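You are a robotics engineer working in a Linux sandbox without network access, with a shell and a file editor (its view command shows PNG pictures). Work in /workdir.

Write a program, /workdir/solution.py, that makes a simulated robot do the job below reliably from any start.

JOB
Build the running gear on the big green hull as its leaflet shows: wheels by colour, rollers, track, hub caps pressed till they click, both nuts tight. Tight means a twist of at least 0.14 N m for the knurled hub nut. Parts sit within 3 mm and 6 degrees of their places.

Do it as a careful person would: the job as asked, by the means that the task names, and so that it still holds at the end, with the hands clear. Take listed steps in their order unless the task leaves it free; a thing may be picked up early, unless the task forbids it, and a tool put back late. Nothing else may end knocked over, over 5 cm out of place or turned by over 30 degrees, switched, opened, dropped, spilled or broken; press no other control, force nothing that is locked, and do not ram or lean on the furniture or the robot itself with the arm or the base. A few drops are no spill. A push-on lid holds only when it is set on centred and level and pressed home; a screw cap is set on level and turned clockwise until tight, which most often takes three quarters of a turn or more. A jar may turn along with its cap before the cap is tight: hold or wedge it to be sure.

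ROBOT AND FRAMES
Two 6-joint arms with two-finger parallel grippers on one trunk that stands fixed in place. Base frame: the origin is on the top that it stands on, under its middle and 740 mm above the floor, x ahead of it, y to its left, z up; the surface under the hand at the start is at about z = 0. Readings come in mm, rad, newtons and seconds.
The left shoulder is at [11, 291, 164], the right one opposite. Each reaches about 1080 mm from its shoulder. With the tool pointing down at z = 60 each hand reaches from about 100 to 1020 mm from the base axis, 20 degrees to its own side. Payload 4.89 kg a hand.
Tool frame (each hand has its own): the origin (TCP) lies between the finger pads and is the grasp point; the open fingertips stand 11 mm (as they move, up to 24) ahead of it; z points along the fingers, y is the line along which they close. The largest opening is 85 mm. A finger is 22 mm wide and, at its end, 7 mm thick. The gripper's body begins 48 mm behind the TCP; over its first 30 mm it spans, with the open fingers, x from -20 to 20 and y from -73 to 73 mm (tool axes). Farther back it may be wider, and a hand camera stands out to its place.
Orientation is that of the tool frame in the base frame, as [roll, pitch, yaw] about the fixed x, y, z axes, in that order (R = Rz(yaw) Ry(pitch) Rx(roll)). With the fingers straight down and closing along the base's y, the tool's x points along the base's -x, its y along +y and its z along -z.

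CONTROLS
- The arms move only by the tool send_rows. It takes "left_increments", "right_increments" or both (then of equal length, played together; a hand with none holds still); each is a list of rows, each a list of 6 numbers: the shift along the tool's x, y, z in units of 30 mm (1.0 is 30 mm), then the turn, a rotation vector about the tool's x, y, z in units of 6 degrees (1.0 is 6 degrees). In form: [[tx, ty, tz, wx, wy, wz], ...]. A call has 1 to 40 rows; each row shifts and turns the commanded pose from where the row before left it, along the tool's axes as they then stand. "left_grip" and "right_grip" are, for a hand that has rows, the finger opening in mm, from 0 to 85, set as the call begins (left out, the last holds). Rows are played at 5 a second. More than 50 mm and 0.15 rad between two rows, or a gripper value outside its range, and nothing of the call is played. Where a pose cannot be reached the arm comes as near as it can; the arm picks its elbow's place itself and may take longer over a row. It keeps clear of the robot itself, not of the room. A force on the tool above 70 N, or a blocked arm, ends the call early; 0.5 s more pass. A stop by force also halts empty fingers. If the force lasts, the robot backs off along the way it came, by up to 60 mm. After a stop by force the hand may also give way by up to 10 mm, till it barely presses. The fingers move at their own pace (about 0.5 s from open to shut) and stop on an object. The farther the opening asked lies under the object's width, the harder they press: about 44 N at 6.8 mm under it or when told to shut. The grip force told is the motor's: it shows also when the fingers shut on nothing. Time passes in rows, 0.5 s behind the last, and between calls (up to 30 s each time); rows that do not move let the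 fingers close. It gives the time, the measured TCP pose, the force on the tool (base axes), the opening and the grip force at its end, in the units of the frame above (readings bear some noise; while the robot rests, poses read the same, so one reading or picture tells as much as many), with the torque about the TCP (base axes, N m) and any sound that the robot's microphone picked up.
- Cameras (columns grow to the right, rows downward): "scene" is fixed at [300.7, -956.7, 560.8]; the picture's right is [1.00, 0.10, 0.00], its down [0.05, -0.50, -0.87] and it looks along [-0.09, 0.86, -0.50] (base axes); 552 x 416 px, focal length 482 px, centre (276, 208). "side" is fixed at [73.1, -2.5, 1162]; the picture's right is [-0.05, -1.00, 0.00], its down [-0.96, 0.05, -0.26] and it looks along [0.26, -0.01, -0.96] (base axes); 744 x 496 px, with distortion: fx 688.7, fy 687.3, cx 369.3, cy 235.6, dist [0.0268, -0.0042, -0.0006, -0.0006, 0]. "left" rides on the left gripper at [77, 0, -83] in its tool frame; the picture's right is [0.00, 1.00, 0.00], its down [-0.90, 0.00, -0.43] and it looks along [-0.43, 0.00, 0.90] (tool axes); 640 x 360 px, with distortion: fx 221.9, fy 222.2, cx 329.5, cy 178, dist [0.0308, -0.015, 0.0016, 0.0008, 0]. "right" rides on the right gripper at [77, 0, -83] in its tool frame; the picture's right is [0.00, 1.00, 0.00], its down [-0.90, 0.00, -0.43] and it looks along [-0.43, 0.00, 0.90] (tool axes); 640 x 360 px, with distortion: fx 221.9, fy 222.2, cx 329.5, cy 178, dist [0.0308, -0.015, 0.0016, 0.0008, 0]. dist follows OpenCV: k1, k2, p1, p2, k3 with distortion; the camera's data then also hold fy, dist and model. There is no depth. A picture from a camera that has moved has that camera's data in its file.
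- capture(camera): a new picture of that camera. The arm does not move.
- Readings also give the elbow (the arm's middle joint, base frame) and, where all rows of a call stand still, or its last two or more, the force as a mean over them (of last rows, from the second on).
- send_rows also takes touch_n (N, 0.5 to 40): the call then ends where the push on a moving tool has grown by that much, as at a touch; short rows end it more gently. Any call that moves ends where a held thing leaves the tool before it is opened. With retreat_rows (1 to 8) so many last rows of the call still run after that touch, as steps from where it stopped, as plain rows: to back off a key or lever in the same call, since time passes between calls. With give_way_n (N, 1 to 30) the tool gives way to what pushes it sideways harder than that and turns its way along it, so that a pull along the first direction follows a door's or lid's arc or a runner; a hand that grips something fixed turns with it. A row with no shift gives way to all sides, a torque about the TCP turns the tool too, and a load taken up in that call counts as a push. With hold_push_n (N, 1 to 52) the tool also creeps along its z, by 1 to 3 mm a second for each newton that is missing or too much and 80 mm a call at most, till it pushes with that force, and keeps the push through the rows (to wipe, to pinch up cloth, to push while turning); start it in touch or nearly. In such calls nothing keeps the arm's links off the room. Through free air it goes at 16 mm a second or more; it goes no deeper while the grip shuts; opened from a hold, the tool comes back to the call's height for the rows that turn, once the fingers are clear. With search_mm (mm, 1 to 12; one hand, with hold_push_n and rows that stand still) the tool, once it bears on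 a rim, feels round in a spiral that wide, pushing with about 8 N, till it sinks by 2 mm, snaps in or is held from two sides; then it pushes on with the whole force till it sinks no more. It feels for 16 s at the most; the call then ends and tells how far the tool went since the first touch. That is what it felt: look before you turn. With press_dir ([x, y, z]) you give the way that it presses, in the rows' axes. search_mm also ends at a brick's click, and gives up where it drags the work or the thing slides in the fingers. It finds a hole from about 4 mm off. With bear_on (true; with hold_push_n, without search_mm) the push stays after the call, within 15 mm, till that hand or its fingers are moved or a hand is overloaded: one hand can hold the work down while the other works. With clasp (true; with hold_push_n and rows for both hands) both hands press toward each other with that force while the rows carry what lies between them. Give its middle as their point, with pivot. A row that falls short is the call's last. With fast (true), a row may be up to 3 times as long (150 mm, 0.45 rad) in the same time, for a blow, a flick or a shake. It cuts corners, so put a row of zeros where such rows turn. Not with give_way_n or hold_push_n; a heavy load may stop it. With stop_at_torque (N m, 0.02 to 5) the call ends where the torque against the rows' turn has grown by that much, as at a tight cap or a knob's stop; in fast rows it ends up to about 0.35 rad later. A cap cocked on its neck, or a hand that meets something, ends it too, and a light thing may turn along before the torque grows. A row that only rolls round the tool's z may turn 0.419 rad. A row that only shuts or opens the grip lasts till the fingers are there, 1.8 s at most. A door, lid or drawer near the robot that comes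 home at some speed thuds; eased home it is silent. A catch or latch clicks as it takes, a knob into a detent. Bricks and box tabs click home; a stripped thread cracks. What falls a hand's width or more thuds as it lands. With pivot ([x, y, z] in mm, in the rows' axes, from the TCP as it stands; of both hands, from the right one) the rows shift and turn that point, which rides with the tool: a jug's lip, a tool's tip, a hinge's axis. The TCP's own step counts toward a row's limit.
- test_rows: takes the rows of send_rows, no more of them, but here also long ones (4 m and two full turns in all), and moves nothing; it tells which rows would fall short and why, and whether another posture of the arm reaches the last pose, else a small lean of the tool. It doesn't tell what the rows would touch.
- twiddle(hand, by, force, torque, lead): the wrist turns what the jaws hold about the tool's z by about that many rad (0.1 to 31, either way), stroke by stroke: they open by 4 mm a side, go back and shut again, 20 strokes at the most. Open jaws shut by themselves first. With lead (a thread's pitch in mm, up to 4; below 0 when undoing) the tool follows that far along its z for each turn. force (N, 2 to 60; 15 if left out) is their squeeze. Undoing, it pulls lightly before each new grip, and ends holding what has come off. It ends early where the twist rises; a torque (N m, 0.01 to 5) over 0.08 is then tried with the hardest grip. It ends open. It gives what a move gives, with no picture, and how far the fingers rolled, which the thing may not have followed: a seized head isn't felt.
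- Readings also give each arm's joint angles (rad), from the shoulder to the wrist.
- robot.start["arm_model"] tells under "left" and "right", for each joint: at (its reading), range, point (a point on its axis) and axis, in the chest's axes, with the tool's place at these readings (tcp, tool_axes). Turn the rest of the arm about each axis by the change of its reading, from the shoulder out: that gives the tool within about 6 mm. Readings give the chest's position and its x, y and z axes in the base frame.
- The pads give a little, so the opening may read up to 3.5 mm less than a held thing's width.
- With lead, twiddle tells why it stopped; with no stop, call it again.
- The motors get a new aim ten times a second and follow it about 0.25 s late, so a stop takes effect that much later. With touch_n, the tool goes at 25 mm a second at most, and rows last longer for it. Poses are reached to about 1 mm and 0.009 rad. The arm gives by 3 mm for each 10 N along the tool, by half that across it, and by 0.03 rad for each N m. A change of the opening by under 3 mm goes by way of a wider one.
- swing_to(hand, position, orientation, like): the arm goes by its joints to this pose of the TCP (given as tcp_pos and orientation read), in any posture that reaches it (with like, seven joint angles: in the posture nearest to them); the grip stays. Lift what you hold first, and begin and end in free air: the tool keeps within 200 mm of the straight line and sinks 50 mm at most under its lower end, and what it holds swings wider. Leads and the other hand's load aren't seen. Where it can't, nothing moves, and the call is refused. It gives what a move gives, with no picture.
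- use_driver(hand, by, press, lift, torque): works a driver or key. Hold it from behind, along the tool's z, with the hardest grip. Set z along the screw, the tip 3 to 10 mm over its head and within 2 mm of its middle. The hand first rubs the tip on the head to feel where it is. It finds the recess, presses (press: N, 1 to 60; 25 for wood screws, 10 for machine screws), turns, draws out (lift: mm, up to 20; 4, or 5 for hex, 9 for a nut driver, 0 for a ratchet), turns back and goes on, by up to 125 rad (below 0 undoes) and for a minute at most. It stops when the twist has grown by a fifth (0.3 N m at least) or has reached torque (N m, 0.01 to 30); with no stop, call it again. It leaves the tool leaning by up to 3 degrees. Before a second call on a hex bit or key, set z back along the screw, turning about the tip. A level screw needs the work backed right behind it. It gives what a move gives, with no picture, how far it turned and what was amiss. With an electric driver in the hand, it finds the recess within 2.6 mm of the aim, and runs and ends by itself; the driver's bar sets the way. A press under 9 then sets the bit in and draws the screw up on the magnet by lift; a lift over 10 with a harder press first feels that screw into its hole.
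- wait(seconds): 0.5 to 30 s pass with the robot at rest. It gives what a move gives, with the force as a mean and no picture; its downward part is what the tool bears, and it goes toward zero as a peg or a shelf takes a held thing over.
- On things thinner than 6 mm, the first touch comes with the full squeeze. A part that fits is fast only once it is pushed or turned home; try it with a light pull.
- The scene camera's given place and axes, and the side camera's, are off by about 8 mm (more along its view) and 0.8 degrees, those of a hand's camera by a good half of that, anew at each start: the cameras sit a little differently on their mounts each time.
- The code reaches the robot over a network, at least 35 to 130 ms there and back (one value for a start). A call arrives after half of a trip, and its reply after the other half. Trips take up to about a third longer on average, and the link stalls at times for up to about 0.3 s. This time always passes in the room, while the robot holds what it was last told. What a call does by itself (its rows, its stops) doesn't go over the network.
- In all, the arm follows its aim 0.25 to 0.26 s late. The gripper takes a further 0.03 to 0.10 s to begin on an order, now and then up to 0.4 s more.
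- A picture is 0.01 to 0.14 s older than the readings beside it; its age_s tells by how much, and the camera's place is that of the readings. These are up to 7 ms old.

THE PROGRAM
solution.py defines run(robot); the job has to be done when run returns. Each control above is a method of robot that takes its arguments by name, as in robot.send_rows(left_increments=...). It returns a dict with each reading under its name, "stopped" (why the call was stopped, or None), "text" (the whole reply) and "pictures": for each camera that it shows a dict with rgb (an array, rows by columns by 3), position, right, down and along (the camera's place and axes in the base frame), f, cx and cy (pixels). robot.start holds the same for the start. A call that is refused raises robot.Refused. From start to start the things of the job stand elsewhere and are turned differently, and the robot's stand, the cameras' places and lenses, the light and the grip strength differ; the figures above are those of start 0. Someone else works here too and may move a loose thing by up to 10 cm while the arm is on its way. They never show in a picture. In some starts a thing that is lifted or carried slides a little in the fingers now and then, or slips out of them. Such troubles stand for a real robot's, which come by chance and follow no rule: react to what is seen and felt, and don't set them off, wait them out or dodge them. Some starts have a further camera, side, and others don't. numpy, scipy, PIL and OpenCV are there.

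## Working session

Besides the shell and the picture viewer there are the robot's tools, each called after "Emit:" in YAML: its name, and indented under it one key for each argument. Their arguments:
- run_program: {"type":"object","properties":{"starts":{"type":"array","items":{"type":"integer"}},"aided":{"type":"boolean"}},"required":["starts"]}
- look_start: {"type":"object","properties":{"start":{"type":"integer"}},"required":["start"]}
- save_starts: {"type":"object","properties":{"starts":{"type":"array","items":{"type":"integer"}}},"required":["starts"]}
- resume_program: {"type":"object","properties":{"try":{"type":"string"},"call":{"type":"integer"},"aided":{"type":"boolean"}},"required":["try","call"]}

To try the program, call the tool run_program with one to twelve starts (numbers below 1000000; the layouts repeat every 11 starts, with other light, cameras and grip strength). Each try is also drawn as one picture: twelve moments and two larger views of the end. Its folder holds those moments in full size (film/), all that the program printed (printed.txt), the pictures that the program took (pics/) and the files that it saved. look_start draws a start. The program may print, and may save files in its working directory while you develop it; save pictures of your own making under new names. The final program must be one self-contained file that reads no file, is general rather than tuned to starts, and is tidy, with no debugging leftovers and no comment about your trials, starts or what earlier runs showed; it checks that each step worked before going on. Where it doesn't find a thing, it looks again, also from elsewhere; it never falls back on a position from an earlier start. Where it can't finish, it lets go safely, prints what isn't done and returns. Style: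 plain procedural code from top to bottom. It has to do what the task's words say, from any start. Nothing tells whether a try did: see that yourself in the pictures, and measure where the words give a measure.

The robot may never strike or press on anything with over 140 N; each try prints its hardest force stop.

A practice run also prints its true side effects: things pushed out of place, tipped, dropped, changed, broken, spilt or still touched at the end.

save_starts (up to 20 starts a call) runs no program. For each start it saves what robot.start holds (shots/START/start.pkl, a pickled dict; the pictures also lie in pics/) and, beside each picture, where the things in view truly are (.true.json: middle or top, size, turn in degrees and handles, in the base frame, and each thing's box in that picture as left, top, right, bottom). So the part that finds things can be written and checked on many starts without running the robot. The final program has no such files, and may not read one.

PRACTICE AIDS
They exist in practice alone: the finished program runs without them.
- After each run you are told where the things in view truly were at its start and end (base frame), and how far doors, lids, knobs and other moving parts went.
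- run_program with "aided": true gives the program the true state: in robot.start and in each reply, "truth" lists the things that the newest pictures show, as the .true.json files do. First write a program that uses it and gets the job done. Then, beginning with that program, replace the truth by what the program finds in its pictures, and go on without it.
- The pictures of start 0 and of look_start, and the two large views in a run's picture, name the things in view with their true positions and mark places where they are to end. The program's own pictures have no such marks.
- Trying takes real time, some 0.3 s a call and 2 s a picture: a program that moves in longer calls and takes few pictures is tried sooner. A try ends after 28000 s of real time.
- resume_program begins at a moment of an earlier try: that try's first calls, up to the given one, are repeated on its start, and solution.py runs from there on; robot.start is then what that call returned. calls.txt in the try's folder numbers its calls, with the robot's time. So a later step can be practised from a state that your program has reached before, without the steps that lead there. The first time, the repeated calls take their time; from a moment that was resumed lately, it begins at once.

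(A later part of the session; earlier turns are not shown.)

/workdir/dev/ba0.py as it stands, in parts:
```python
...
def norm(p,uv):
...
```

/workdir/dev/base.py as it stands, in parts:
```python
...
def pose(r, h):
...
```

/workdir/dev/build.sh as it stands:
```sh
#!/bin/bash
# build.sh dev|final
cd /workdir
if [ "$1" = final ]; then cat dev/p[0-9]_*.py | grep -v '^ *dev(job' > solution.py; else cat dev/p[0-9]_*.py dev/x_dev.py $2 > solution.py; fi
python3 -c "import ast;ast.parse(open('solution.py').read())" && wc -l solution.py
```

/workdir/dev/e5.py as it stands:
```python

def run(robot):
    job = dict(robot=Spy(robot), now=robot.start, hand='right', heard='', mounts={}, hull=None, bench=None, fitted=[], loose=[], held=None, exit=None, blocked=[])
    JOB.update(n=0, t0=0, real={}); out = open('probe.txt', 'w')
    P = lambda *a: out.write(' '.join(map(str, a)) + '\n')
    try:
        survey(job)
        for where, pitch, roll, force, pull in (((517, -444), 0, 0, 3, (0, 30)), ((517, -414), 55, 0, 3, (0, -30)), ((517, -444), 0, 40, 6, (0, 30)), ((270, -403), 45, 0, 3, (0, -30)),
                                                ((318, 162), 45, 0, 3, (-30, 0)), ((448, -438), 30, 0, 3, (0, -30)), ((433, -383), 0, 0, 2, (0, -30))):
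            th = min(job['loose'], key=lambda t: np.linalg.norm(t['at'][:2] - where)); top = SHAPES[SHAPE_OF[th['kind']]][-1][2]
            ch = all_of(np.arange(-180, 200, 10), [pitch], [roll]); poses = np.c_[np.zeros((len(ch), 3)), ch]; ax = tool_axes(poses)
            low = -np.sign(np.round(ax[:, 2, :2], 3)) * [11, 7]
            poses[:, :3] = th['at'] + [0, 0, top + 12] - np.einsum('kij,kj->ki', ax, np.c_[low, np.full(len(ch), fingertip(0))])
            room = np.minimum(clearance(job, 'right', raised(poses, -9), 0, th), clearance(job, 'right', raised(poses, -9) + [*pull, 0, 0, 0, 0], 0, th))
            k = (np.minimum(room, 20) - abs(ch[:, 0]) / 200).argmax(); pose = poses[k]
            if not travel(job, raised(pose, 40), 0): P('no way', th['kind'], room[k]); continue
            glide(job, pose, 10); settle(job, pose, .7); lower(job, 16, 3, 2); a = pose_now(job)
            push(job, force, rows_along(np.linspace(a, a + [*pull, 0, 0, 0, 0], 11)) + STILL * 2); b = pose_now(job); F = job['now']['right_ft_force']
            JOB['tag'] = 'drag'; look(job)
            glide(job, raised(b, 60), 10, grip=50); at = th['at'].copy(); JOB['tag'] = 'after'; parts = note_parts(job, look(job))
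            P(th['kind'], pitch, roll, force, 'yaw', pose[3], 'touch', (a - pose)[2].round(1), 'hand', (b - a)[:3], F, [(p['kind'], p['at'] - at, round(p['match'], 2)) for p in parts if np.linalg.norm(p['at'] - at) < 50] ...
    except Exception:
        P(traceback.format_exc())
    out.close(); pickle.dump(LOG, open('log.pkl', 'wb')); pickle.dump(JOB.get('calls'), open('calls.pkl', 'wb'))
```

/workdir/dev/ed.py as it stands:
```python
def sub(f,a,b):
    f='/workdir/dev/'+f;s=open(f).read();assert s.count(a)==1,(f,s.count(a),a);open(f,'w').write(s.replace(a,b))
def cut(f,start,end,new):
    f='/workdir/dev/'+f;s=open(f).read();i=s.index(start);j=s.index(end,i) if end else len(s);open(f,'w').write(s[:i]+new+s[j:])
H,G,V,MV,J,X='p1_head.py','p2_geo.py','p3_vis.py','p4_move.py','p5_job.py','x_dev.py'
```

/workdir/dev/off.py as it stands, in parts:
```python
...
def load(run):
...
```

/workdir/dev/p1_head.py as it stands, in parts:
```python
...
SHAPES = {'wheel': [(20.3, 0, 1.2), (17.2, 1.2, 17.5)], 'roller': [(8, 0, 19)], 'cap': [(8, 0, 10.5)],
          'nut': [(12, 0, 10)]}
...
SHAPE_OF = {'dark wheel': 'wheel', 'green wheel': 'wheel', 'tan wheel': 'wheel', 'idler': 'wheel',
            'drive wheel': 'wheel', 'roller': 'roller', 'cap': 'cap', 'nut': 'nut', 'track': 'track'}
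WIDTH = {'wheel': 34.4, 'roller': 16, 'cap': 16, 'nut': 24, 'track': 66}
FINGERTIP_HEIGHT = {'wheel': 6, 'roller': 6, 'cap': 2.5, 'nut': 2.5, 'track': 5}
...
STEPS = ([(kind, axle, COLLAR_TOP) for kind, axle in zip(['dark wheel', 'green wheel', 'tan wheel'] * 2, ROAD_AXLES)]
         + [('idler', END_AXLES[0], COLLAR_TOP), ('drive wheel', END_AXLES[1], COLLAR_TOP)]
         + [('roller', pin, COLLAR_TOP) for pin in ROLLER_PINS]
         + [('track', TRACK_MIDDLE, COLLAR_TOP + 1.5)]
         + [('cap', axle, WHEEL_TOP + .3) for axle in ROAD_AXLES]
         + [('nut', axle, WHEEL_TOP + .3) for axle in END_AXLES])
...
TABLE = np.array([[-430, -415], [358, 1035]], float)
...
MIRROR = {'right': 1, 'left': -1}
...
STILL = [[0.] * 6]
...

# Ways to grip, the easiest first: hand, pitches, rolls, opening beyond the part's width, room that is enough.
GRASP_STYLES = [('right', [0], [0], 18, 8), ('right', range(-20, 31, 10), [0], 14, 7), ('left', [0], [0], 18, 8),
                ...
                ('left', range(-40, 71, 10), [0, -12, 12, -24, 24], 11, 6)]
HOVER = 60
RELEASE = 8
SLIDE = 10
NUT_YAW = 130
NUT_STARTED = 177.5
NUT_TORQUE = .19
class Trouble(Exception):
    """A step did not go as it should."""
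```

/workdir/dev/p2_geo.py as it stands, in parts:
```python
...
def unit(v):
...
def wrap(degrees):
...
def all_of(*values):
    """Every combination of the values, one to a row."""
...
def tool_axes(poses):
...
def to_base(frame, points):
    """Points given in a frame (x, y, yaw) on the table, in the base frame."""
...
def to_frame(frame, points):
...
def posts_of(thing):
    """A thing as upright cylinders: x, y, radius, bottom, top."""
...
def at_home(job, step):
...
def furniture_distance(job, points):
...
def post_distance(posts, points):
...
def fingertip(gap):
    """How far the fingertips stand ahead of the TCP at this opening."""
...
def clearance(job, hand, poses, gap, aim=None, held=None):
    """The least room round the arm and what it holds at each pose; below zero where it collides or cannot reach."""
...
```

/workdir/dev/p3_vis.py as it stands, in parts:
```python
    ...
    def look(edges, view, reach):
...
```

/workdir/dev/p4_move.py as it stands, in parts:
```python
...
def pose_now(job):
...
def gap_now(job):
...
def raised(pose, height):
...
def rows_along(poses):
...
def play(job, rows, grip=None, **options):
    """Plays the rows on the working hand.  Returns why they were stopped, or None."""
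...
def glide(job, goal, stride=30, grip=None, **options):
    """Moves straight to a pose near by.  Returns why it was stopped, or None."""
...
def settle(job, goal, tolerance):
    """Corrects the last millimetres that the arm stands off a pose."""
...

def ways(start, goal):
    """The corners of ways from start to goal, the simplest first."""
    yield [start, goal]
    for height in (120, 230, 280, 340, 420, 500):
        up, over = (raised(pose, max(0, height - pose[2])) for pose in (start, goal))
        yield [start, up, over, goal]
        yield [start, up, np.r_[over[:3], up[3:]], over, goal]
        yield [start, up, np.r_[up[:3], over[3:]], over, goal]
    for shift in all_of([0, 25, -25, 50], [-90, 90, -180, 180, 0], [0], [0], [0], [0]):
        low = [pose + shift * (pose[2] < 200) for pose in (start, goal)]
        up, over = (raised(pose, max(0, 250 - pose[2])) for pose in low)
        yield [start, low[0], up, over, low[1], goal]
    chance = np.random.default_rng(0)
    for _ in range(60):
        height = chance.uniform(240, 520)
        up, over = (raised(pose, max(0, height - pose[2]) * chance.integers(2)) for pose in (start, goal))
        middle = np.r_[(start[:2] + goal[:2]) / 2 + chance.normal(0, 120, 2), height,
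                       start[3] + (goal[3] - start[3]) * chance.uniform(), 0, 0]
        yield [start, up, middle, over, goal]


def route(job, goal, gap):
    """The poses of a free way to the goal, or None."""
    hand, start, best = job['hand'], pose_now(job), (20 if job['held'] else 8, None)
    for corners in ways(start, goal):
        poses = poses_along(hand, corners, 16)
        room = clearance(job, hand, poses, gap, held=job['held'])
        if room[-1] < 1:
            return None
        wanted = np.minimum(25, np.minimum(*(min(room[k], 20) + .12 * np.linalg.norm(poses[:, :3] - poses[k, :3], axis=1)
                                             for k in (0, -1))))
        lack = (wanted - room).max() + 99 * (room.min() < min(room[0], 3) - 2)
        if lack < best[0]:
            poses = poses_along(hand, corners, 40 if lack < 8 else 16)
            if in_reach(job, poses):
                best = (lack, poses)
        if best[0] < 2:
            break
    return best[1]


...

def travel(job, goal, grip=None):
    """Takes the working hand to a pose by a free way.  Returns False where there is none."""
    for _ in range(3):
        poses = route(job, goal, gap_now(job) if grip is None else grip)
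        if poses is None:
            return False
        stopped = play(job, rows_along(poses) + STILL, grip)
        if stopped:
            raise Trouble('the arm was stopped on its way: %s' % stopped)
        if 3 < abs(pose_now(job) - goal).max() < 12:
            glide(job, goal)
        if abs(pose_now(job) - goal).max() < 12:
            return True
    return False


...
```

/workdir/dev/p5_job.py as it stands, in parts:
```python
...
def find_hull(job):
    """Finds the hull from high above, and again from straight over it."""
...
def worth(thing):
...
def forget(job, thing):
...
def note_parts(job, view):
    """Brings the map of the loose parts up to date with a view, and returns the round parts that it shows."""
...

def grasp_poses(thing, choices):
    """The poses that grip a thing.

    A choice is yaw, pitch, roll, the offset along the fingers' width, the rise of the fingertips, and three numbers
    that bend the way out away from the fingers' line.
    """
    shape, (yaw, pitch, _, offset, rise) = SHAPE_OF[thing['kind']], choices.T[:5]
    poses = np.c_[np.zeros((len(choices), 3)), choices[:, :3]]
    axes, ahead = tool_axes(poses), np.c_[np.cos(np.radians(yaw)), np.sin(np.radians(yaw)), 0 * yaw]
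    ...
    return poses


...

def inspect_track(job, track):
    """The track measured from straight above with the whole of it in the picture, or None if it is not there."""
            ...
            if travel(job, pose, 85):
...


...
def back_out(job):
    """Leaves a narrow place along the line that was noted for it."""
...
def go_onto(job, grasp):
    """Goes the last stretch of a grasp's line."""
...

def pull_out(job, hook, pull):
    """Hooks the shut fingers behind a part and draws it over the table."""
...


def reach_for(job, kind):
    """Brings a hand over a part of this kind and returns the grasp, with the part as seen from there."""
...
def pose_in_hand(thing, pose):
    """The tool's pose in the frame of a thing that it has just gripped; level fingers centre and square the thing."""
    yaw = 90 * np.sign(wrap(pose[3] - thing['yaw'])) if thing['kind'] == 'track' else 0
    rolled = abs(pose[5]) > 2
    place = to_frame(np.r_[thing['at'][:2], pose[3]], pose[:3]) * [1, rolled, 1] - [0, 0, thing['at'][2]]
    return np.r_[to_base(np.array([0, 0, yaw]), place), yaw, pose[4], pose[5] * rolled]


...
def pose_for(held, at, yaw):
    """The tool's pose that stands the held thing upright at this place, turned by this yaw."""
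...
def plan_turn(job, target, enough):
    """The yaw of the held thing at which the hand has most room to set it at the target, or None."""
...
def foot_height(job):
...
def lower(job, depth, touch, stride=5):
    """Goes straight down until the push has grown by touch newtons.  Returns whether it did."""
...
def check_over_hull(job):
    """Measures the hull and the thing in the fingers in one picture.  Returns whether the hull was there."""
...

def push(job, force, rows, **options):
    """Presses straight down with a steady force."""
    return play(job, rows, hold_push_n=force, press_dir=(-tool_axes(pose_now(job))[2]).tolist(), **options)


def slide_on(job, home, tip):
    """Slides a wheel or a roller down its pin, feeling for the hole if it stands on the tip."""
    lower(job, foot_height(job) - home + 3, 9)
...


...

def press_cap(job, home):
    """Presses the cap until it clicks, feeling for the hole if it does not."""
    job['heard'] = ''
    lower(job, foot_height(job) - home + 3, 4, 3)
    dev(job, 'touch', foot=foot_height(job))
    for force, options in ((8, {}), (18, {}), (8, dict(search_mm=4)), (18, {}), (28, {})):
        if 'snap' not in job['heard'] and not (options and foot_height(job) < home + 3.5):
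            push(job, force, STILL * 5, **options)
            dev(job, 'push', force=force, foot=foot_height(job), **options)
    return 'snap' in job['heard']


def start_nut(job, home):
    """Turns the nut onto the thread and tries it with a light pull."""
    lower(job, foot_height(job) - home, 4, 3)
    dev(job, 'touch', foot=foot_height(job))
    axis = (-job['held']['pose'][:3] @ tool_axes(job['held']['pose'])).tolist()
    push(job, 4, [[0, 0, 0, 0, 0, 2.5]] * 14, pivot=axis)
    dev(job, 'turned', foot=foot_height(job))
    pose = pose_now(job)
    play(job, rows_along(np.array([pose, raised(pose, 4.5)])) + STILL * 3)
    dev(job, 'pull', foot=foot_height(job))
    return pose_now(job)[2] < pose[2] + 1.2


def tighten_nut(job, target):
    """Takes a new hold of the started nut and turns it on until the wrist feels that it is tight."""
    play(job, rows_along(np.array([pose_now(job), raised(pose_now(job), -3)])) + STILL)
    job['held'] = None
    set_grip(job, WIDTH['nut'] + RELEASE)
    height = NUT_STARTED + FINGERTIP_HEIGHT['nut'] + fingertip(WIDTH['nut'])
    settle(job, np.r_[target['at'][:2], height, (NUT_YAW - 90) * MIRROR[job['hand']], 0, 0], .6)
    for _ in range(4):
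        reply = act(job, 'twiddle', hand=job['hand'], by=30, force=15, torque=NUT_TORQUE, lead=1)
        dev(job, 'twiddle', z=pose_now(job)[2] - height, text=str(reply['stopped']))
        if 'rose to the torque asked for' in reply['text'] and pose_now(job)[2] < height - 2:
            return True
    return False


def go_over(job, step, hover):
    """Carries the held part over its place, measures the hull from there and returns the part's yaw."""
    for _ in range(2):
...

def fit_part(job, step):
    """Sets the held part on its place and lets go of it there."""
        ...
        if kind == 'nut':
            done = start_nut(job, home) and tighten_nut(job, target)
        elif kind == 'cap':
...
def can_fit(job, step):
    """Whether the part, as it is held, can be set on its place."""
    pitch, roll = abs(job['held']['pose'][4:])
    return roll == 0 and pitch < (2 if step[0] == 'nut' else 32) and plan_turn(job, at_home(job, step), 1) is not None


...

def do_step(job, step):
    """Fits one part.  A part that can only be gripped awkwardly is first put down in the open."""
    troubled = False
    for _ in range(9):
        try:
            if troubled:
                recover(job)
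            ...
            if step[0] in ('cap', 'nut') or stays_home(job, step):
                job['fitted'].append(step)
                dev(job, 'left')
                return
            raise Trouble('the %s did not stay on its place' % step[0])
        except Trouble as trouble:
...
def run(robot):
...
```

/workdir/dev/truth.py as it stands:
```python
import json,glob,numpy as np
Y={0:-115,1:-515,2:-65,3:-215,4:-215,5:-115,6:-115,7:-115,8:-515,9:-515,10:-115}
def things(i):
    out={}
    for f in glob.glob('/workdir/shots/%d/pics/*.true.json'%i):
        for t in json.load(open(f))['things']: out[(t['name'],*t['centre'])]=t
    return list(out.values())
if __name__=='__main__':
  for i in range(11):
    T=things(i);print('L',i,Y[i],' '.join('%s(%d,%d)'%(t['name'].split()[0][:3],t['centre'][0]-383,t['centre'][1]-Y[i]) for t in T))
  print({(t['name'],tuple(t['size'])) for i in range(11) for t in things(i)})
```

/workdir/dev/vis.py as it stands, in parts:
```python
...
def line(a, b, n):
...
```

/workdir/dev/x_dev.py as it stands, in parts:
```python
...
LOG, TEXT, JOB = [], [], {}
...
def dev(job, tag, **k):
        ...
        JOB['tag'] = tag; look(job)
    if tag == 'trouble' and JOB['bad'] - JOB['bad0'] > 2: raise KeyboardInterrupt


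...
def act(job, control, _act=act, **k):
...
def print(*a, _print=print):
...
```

Emit:
run_program:
  starts: [0]
  aided: true

```text
start 0: the program ran to its end; ended at 193 s after 134 calls; force stops 0; side effects: none; picture: runs/016_start0/film.png
truly, at the start (base frame, mm): road wheel middle [337.0, 326.0, 10.0], turned -165.0 degrees; road wheel middle [140.0, 126.0, 10.0], turned -51.0 degrees; road wheel middle [432.0, 238.0, 10.0], turned 128.0 degrees; road wheel middle [507.0, 42.0, 10.0], turned 69.0 degrees; road wheel middle [318.0, 162.0, 10.0], turned -13.0 degrees; road wheel middle [165.0, 268.0, 10.0], turned 171.0 degrees; idler wheel middle [445.0, 160.0, 10.0], turned 135.0 degrees; toothed drive wheel middle [591.0, 237.0, 10.0], turned -69.0 degrees; return roller middle [480.0, -253.0, 10.0], turned -127.0 degrees; return roller middle [448.0, -438.0, 10.0], turned 99.0 degrees; return roller middle [433.0, -383.0, 10.0], turned 131.0 degrees; moulded track middle [226.0, -117.0, 9.0], turned -78.0 degrees; hub cap middle [182.0, -340.0, 6.0], turned -177.0 degrees; hub cap middle [231.0, -378.0, 6.0], turned -57.0 degrees; hub cap middle [270.0, -403.0, 6.0], turned -145.0 degrees; hub cap middle [312.0, -361.0, 6.0], turned -91.0 degrees
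truly, at the end (base frame, mm): road wheel middle [337.0, 326.0, 10.0], turned -165.0 degrees; road wheel middle [140.0, 126.0, 10.0], turned -51.0 degrees; road wheel middle [432.0, 238.0, 10.0], turned 128.0 degrees; road wheel middle [507.0, 42.0, 10.0], turned 69.0 degrees; road wheel middle [289.0, 163.0, 10.0], turned -13.0 degrees; road wheel middle [165.0, 268.0, 10.0], turned 171.0 degrees; idler wheel middle [445.0, 160.0, 10.0], turned 135.0 degrees; toothed drive wheel middle [591.0, 237.0, 10.0], turned -69.0 degrees; return roller middle [480.0, -253.0, 10.0], turned -127.0 degrees; return roller middle [448.0, -468.0, 10.0], turned 99.0 degrees; return roller middle [434.0, -409.0, 10.0], turned 131.0 degrees; moulded track middle [226.0, -117.0, 9.0], turned -78.0 degrees; hub cap middle [182.0, -340.0, 6.0], turned -177.0 degrees; hub cap middle [231.0, -378.0, 6.0], turned -57.0 degrees; hub cap middle [270.0, -429.0, 6.0], turned -145.0 degrees; hub cap middle [312.0, -361.0, 6.0], turned -91.0 degrees
```

```bash
cd /workdir; cat runs/016_start0/probe.txt; dev/build.sh dev
```

```text
nut 0 0 3 yaw 0.0 touch -11.5 hand [-0.2 29.6  0.1] [-0.9, -0.8, 3.5] [('nut', array([-0.1, 23.6,  0. ]), np.float32(0.95))]
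nut 55 0 3 yaw -140.0 touch -11.3 hand [  0.6 -29.9   0. ] [-0.1, 0.4, 4.9] [('nut', array([ -1.6, -28. ,   0. ]), np.float32(0.94))]
nut 0 40 6 yaw 0.0 touch -12.9 hand [-0.5 29.  -0.1] [-0.2, -1.7, 5.9] [('nut', array([ 2.2, 13.7,  0. ]), np.float32(0.96))]
cap 45 0 3 yaw 0.0 touch -11.1 hand [  0.4 -29.6  -0.1] [-0.3, 0.6, 3.5] [('cap', array([-39.6,  23.9,   0. ]), np.float32(0.94)), ('cap', array([  0. , -26.5,   0. ]), np.float32(0.91))]
green wheel 45 0 3 yaw 0.0 touch -9.9 hand [-29.3   0.   -0.1] [1.2, 0.4, 2.9] [('green wheel', array([-29.7,  -0.4,   0. ]), np.float32(0.98))]
roller 30 0 3 yaw 0.0 touch -10.9 hand [  0.1 -30.1  -0.2] [-0.7, -0.5, 2.6] [('roller', array([ -0. , -29.7,   0. ]), np.float32(0.93))]
roller 0 0 2 yaw 0.0 touch -10.9 hand [  0.1 -29.9   0.1] [0.9, 0.1, -0.6] [('roller', array([ -0.2, -26. ,   0. ]), np.float32(0.94))]
1678 solution.py
```

```bash
cd /workdir
cp dev/p5_job.py dev/old_p5_hooks.txt
python3 - <<'E'
exec(open('/workdir/dev/ed.py').read())
cut(J,"def grasp_poses","def inspect_track",'''def grasp_poses(thing, gap, choices):
    """The poses that grip a thing or, with no gap between the fingers, hold their lowest edge just over its top.

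    A choice is yaw, pitch, roll, the offset along the fingers' width, and three numbers that bend the way out away
    from the fingers' line.
    """
    shape, (yaw, pitch, _, offset) = SHAPE_OF[thing['kind']], choices.T[:4]
    poses = np.c_[np.zeros((len(choices), 3)), choices[:, :3]]
    axes, ahead = tool_axes(poses), np.c_[np.cos(np.radians(yaw)), np.sin(np.radians(yaw)), 0 * yaw]
    if gap:
        tips = thing['at'] + ahead * (offset - 7 * np.clip(pitch / 20, -1, 1))[:, None]
        tips[:, 2] += FINGERTIP_HEIGHT[shape] + 11 * abs(axes[:, 2, 0])
    else:
        tips = thing['at'] + ahead * offset[:, None] + [0, 0, SHAPES[shape][-1][2] + 6]
        tips += np.einsum('kij,kj->ki', axes[:, :, :2], np.clip(10 * axes[:, 2, :2], -1, 1) * [11, 7])
    poses[:, :3] = tips - fingertip(WIDTH[shape] if gap else 0) * axes[:, :, 2]
    return poses


def rate_grasps(job, thing, hand, gap, choices, count):
    """The most promising of these choices as grasps, best first: much room on the way in and little tilt."""
    poses, lengths = grasp_poses(thing, gap, choices), np.r_[0:60:6, 60:250:12]
    cost = abs(choices) @ [.005, .03, .05, .05, .2, .2, .2] + .02 * np.maximum(-choices[:, 1], 0)
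    for blocked in job['blocked']:
        cost += 12 * np.exp(-(((poses - blocked) / [40, 40, 40, 25, 20, 15]) ** 2).sum(1))
    best = np.argsort(cost - np.minimum(clearance(job, hand, poses, gap, thing), 12))[:count]
    directions = np.c_[unit(choices[best, 4:] - tool_axes(poses[best])[:, :, 2]), np.zeros((len(best), 3))]
    lines = poses[best, None] + lengths[:, None] * directions[:, None]
    rooms, grasps = clearance(job, hand, lines.reshape(-1, 6), gap, thing).reshape(len(best), -1), []
    for k, direction, room in zip(best, directions, rooms):
        free = np.minimum(room, 20) - 99 * (lengths < HOVER)
        least = room[:free.argmax() + 1].min() - (20 - free.max()) / 2
        grasps.append(dict(thing=thing, hand=hand, gap=gap, choice=choices[k], pose=poses[k], direction=direction,
                           length=lengths[free.argmax()], room=least, merit=min(least, 12) - cost[k]))
    return sorted(grasps, key=lambda grasp: -grasp['merit'])


def best_grasp(job, thing, hand, pitches, spare):
    """The best grasp in one style."""
    gap, yaws = min(85, WIDTH[SHAPE_OF[thing['kind']]] + spare), np.arange(-180, 250, 10) * MIRROR[hand]
    if thing['kind'] == 'track':
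        choices = all_of(thing['yaw'] + 90 + 180 * np.arange(-3, 3), range(-30, 31, 10), [0], range(-90, 91, 15),
                         [0], [0], [0])
        return rate_grasps(job, thing, hand, 85, choices, 12)[0]
    choices = all_of(yaws, pitches, [0], [0], [0], [0], [0, 1] if any(pitches) else [0])
    return rate_grasps(job, thing, hand, gap, choices, 30)[0]


def improve(job, press):
    """A press varied by chance, in ever smaller steps, toward more room."""
    chance, thing = np.random.default_rng(len(job['blocked'])), press['thing']
    limits = [360, 80, 30, WIDTH[SHAPE_OF[thing['kind']]] / 4, 2, 2, 2]
    for scale in (1, 1, .7, .7, .5, .3):
        if press['room'] < 7:
            choices = np.clip(press['choice'] + scale * chance.normal(0, [8, 6, 6, 2, .15, .15, .15], (60, 7)),
                              np.negative(limits), limits)
            trial = rate_grasps(job, thing, press['hand'], 0, choices, 16)[0]
            press = max(press, trial, key=lambda press: press['merit'])
    return press


def openness(job, thing, places):
    """The room that an upright grasp would have if the round part stood at each of these places."""
    gap = WIDTH[SHAPE_OF[thing['kind']]] + 18
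    poses = grasp_poses(dict(thing, at=np.zeros(3)), gap, all_of(range(-150, 181, 30), [0], [0], [0]))
    poses = poses + np.c_[places, 0 * places][:, None]
    room = [clearance(job, 'right', raised(poses.reshape(-1, 6), height), gap) for height in (0, 40)]
    return np.minimum(np.min(room, axis=0).reshape(len(places), -1).max(1), 10)


def add_pull(job, press):
    """The press with the pull that brings its part farthest into the open, and the room that this gains."""
    thing, hand, angles = press['thing'], press['hand'], np.radians(np.arange(0, 360, 15))
    job = dict(job, loose=[other for other in job['loose'] if other is not thing])
    pulls = np.c_[np.cos(angles), np.sin(angles), np.zeros((len(angles), 4))][:, None] * np.arange(0, 131, 10)[:, None]
    places, poses = thing['at'] + pulls[..., :3] + [0, 0, 4], (raised(press['pose'], -5) + pulls).reshape(-1, 6)
    posts = np.reshape([post for other in job['loose'] for post in posts_of(other)], (-1, 5))
    apart = np.minimum(furniture_distance(job, places), post_distance(posts, places)) - posts_of(thing)[0][2]
    room = clearance(job, hand, poses, 0).reshape(apart.shape)
    free = (apart > min(apart[0, 0], 5) - 1) & (room > max(min(room[0, 0], 5) - .5, 1))
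    free = np.minimum.accumulate(free & (to_frame(job['bench'], places)[..., 1] > TABLE[0, 1] + 30), axis=1).ravel()
    for out in (10, 25, 40, HOVER):
        free[free] = clearance(job, hand, poses[free] + out * press['direction'], 0) > min(press['room'], 5) - 1
    pulls = np.vstack([np.zeros(6), pulls.reshape(-1, 6)[free]])
    gains = openness(job, thing, thing['at'] + pulls[:, :3]) - np.linalg.norm(pulls, axis=1) / 50
    return dict(press, pull=pulls[gains.argmax()], gain=gains.max() - gains[0])


def plan_pull(job, thing):
    """The best way to press the shut fingertips on a round part and pull it toward the open table, or None."""
    presses = []
    for hand in ('right', 'left'):
        choices = all_of(np.arange(-180, 250, 10) * MIRROR[hand], range(-60, 81, 10), [-30, -15, 0, 15, 30],
                         [0], [0], [0], [0, 1])
        unlike = []
        for press in rate_grasps(job, thing, hand, 0, choices, 150):
            if len(unlike) < 4 and press['room'] > -15 and all(abs(press['choice'] - c).max() > 30 for c in unlike):
                unlike.append(press['choice'])
                press = add_pull(job, improve(job, press))
                if press['room'] > 1 and press['gain'] > 2:
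                    presses.append(press)
                    if press['room'] > 6 and press['gain'] > 10:
                        return press
    return max(presses, key=lambda press: press['merit'] + min(press['gain'], 20) / 5, default=None)


def plan_grasp(job, things):
    """The easiest grasp of any of these things; where all are too tight, a pull that frees one of them."""
    grasps = []
    for hand, pitches, spare, enough in GRASP_STYLES:
        for thing in things:
            grasps.append(best_grasp(job, thing, hand, pitches, spare))
            if grasps[-1]['room'] >= enough:
                return grasps[-1]
    grasp = max(grasps, key=lambda grasp: grasp['merit'])
    for thing in things:
        press = plan_pull(job, thing) if thing['kind'] != 'track' else None
        if press and press['room'] > grasp['room']:
            return press
    if grasp['room'] < 0:
        raise Trouble('there is no room to grip the %s' % things[0]['kind'])
    return grasp


''')
cut(J,"def pull_out","def reach_for",'''def pull_out(job, press, pull):
    """Presses the shut fingertips lightly on a part and pulls it over the table."""
    go_onto(job, press)
    if lower(job, 9, 3, 2):
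        push(job, 3, rows_along(np.linspace(pose_now(job), pose_now(job) + pull, 2 + int(np.linalg.norm(pull) / 5))))
        went = (pose_now(job) - press['pose']) * [1, 1, 0, 0, 0, 0]
        dev(job, 'pulled', pull=pull[:2], went=(pose_now(job) - press['pose'])[:3])
        glide(job, press['pose'] + went, 5)
        job['exit'] = press['pose'] + went + HOVER * press['direction']
        press['thing']['at'] = press['thing']['at'] + went[:3]
    back_out(job)
    note_parts(job, look(job))


''')
cut(H,"# Ways to grip","HOVER","""# Ways to grip, the easiest first: hand, pitches, opening beyond the part's width, room that is enough.
GRASP_STYLES = [('right', [0], 18, 8), ('right', range(-20, 31, 10), 14, 7), ('left', [0], 18, 8),
                ('right', range(-30, 51, 10), 11, 6)]
""")
sub(J,"""    rolled = abs(pose[5]) > 2
    place = to_frame(np.r_[thing['at'][:2], pose[3]], pose[:3]) * [1, rolled, 1] - [0, 0, thing['at'][2]]
    return np.r_[to_base(np.array([0, 0, yaw]), place), yaw, pose[4], pose[5] * rolled]""","""    place = to_frame(np.r_[thing['at'][:2], pose[3]], pose[:3]) * [1, 0, 1] - [0, 0, thing['at'][2]]
    return np.r_[to_base(np.array([0, 0, yaw]), place), yaw, pose[4], 0]""")
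sub(J,"level fingers centre and square the thing","the fingers centre and square the thing")
sub(J,"""    pitch, roll = abs(job['held']['pose'][4:])
    return roll == 0 and pitch < (2 if step[0] == 'nut' else 32) and plan_turn(job, at_home(job, step), 1) is not None""","""    upright = abs(job['held']['pose'][4]) < (2 if step[0] == 'nut' else 32)
    return upright and plan_turn(job, at_home(job, step), 1) is not None""")
E
time python3 dev/t46.py
```

```text
(1, 'nut', (124.7, -150.3)) right gap 0 [ 10. -30.  30.] room 8.3 len 108 pull [-25.88 -96.59] gain 27.631427428342803 19s
(0, 'roller', (166, -170)) right gap 0 [-147.55   71.26  -13.13] room 2.0 len 120 pull [-21.21 -21.21] gain 11.525892909355573 54s
(0, 'nut', (164, 105)) none 52s
(0, 'nut', (110, -100)) none 47s
(0, 'tan wheel', (110, 120)) right gap 0 [-22.14 -23.09 -30.  ] room 6.5 len 108 pull [  0. 130.] gain 20.965551566531776 17s
(0, 'cap', (140, -130)) right gap 0 [ 13.97 -38.3   30.  ] room 4.1 len 156 pull [-12.94 -48.3 ] gain 11.319525463910981 39s
(0, 'roller', (100, -40)) none 45s
(0, 'nut', (150, -165)) right gap 0 [-144.12   70.14  -22.05] room 6.8 len 72 pull [-84.85 -84.85] gain 36.155728774492594 20s
real	2m27.813s
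user	3m55.683s
sys	0m7.249s
```

```bash
cd /workdir; python3 - <<'E'
exec(open('/workdir/dev/ed.py').read())
cut(J,"def push(job","def slide_on",'''def push(job, force, rows, **options):
    """Presses straight down with a steady force; a force below zero pulls up."""
    way = -np.sign(force) * tool_axes(pose_now(job))[2]
    return play(job, rows, hold_push_n=abs(force), press_dir=way.tolist(), **options)


''')
cut(J,"def press_cap","def fit_part",'''def press_cap(job, home):
    """Presses the cap until it clicks, feeling for the hole if it stands on the axle's tip."""
    job['heard'] = ''
    lower(job, foot_height(job) - home + 3, 4, 2)
    dev(job, 'touch', foot=foot_height(job))
    push(job, 8, STILL * 5)
    for force in (18, 18, 28):
        push(job, force, STILL * 5)
        dev(job, 'push', force=force, foot=foot_height(job))
        if 'snap' in job['heard']:
            return True
        if foot_height(job) > home + 3.5:
            push(job, 8, STILL * 5, search_mm=4)
            dev(job, 'search', foot=foot_height(job))
    return False


def start_nut(job, home):
    """Turns the nut onto the thread and tries it with a light pull."""
    lower(job, foot_height(job) - home, 4, 3)
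    dev(job, 'touch', foot=foot_height(job))
    axis = (-job['held']['pose'][:3] @ tool_axes(job['held']['pose'])).tolist()
    push(job, 4, [[0, 0, 0, 0, 0, 2.5]] * 14, pivot=axis)
    dev(job, 'turned', foot=foot_height(job))
    height = foot_height(job)
    push(job, -3, STILL * 16)
    dev(job, 'pull', foot=foot_height(job))
    return foot_height(job) < height + 4


def tighten_nut(job, step):
    """Takes a new hold of the started nut and turns it on until the wrist feels that it is tight."""
    height = NUT_STARTED + FINGERTIP_HEIGHT['nut'] + fingertip(WIDTH['nut'])
    grip = np.r_[at_home(job, step)['at'][:2], height, (NUT_YAW - 90) * MIRROR[job['hand']], 0, 0]
    job['exit'] = raised(grip, 45)
    glide(job, raised(grip, 20))
    settle(job, raised(grip, 20), .6)
    if glide(job, grip, 5, touch_n=6):
        raise Trouble('the fingers did not get round the nut')
    settle(job, grip, .6)
    for _ in range(5):
        reply = act(job, 'twiddle', hand=job['hand'], by=30, force=15, torque=NUT_TORQUE, lead=1)
        dev(job, 'twiddle', z=pose_now(job)[2] - height, text=str(reply['stopped']))
        if 'rose to the torque asked for' in reply['text'] and pose_now(job)[2] < height - 2:
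            job['exit'] = raised(pose_now(job), 45)
            return back_out(job)
    raise Trouble('the nut did not get tight')


def along_front(job, goal):
    """Corners that lead to a goal over the hull from its front, so that a part is not carried along over the work."""
    start = pose_now(job)
    (x, first), last = to_frame(job['hull'], start[:2]), to_frame(job['hull'], goal[:2])[1]
    if abs(first) < 220 and x < 60:
        return []
    first = np.clip(first, -270, 270)
    ys = np.linspace(first, last, 2 + int(abs(last - first) / 190))
    turns = np.linspace(start[3:], goal[3:], len(ys) + 1)[1:]
    return list(np.c_[to_base(job['hull'], all_of([FRONT_LANE], ys, [goal[2]])), turns])


def go_over(job, step, hover):
    """Carries the held part over its place, measures the hull from there and returns the part's yaw."""
    for _ in range(2):
        yaw = plan_turn(job, at_home(job, step), .5)
        goal = None if yaw is None else raised(pose_for(job['held'], at_home(job, step)['at'], yaw), hover)
        if goal is None or not travel(job, goal, via=along_front(job, goal)):
            raise Trouble('there is no way to the place of the %s' % step[0])
        if check_over_hull(job):
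            return yaw + wrap(job['hull'][2] - yaw) * (step[0] == 'track')
        find_hull(job)
    raise Trouble('the hull could not be measured')


''')
sub(J,"done = start_nut(job, home) and tighten_nut(job, target)","done = start_nut(job, home)")
sub(J,"""        back_out(job)
        if not job['held']:
            break
    raise Trouble('the %s did not go on' % kind)""","""        back_out(job)
    raise Trouble('the %s did not go on' % kind)""")
sub(J,"""                job['fitted'].append(step)
                dev(job, 'left')
                return
""","""                return
""")
sub(J,"""            do_step(job, step)
""","""            do_step(job, step)
            if step[0] == 'nut':
                tighten_nut(job, step)
            job['fitted'].append(step)
            dev(job, 'left')
""")
sub(H,"HOVER = 60\n","HOVER = 60\nFRONT_LANE = -90\n")
sub(MV,'''def ways(start, goal):
    """The corners of ways from start to goal, the simplest first."""
    yield [start, goal]
''','''def ways(start, goal, via):
    """The corners of ways from start to goal: those by the corners asked for, then the simplest first."""
    if via:
        yield [start, *via, goal]
        yield [start, raised(start, max(0, via[0][2] - start[2])), *via, goal]
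    yield [start, goal]
''')
sub(MV,"def route(job, goal, gap):","def route(job, goal, gap, via):")
sub(MV,"in ways(start, goal):","in ways(start, goal, via):")
sub(MV,"def travel(job, goal, grip=None):","def travel(job, goal, grip=None, via=()):")
sub(MV,"gap_now(job) if grip is None else grip)\n","gap_now(job) if grip is None else grip, via)\n")
sub(MV,"""            return True
    return False


def look""","""            return True
        via = ()
    return False


def look""")
cut(X,"def do_step","def run(","")
sub(X,"    if tag == 'trouble' and JOB['bad'] - JOB['bad0'] > 2: raise KeyboardInterrupt\n","")
E
cat > dev/t48.py <<'E'
exec(open('/workdir/dev/off.py').read())
from multiprocessing import Pool
def reading(pose): return None
def one(s):
    L=load('runs/013_start%d'%s);job=[l for l in L if l['tag']=='confirm'][0]['job'];job['hand']=None;out=['L%d n=%d'%(s%11,len(job['loose']))]
    for step in STEPS:
        for k in range(3):
            things=sorted((t for t in job['loose'] if t['kind']==step[0]),key=lambda t:-worth(t));t0=time.time()
            if not things: out.append('  no '+step[0]);break
            try: g=plan_grasp(job,things)
            except Trouble: out.append('  %s NONE %s'%(step[0],[to_frame(job['hull'],t['at']) for t in things]));break
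            if g['gap']==0 or g['room']<7 or g['hand']=='left' or abs(g['choice'][1])>30 or k: out.append('  %s %s %s gap %d %s room %.1f len %d pull %s %.0fs'%(step[0],to_frame(job['hull'],g['thing']['at'])[:2].round(),g['hand'][0],g['gap'],g['choice'][:3].round(),g['room'],g['length'],np.round(g.get('pull',[0,0])[:2]),time.time()-t0))
            if g['gap']: forget(job,g['thing']);break
            g['thing']['at']=g['thing']['at']+g['pull'][:3]
        job['fitted'].append(step)
    return '\n'.join(out)
if __name__=='__main__': print('\n'.join(Pool(2).map(one,range(22,33),1)))
E
time python3 dev/t48.py
```

```text
L0 n=20
  dark wheel [123. 158.] r gap 0 [  0. -20. -30.] room 7.7 len 60 pull [  0. 110.] 10s
  dark wheel [123. 268.] r gap 52 [-10.   0.   0.] room 13.0 len 60 pull [0 0] 0s
  tan wheel [-217.  384.] r gap 0 [-50.  50.  30.] room 11.9 len 60 pull [ 23. -87.] 12s
  tan wheel [-194.  297.] r gap 48 [-30.  10.   0.] room 11.1 len 60 pull [0 0] 1s
  roller [  96. -139.] r gap 0 [ 20. -16.  30.] room 8.4 len 144 pull [  -0. -120.] 12s
  roller [  96. -259.] r gap 34 [10.  0.  0.] room 13.0 len 60 pull [0 0] 1s
L1 n=20
  nut [ 126. -151.] r gap 0 [ 10. -30.  30.] room 9.6 len 108 pull [-26. -97.] 10s
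  nut [ 100. -247.] r gap 42 [-10.   0.   0.] room 13.1 len 60 pull [0 0] 1s
L2 n=20
  idler [239. 275.] r gap 0 [170.  50.  30.] room 9.9 len 60 pull [-110.    0.] 9s
  idler [129. 275.] r gap 52 [-20.   0.   0.] room 12.0 len 60 pull [0 0] 1s
  drive wheel [230. 346.] l gap 52 [0. 0. 0.] room 13.0 len 60 pull [0 0] 2s
  roller [ 113. -196.] r gap 27 [-110.   40.    0.] room 9.6 len 60 pull [0 0] 3s
L3 n=20
L4 n=20
  idler [254. 304.] l gap 52 [-20.   0.   0.] room 12.1 len 60 pull [0 0] 2s
  roller [ 133. -165.] r gap 0 [  0. -30.  30.] room 11.4 len 96 pull [-23. -87.] 17s
  roller [ 109. -252.] r gap 34 [0. 0. 0.] room 13.0 len 60 pull [0 0] 1s
  cap [-219. -176.] r gap 0 [-10.  70.  15.] room 7.3 len 60 pull [113. -65.] 9s
  cap [-107. -241.] r gap 30 [ 0. 10.  0.] room 11.4 len 60 pull [0 0] 2s
L5 n=20
  idler [266. 273.] r gap 0 [130.  60.   0.] room 10.8 len 60 pull [-130.    0.] 15s
  idler [136. 273.] r gap 52 [-20.   0.   0.] room 13.0 len 72 pull [0 0] 1s
  roller [ 120. -201.] r gap 27 [-120.   50.    0.] room 9.3 len 60 pull [0 0] 4s
L6 n=20
  idler [213. 280.] l gap 52 [-60.   0.   0.] room 11.0 len 156 pull [0 0] 3s
L7 n=20
  dark wheel [129. 164.] r gap 0 [  0. -20. -30.] room 11.6 len 96 pull [-18.  68.] 13s
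  dark wheel [111. 231.] r gap 48 [90. 30.  0.] room 11.1 len 60 pull [0 0] 2s
  cap [-207. -320.] r gap 27 [-10.  40.   0.] room 9.6 len 60 pull [0 0] 2s
L8 n=20
L9 n=20
  idler [295. 262.] r gap 0 [-70. -20.  15.] room 11.6 len 60 pull [-43.  25.] 11s
  idler [252. 287.] r gap 52 [-60.   0.   0.] room 12.9 len 60 pull [0 0] 1s
L10 n=20
  roller [ 127. -172.] r gap 0 [  0. -20.  30.] room 12.0 len 84 pull [-40. -69.] 13s
  roller [  87. -242.] r gap 34 [70.  0.  0.] room 12.1 len 84 pull [0 0] 1s
real	3m9.835s
user	4m58.760s
sys	0m32.162s
```

```bash
cd /workdir; dev/build.sh dev; python3 -m pyflakes solution.py 2>&1 | head
```

```text
1677 solution.py
python3.13: No module named pyflakes
```

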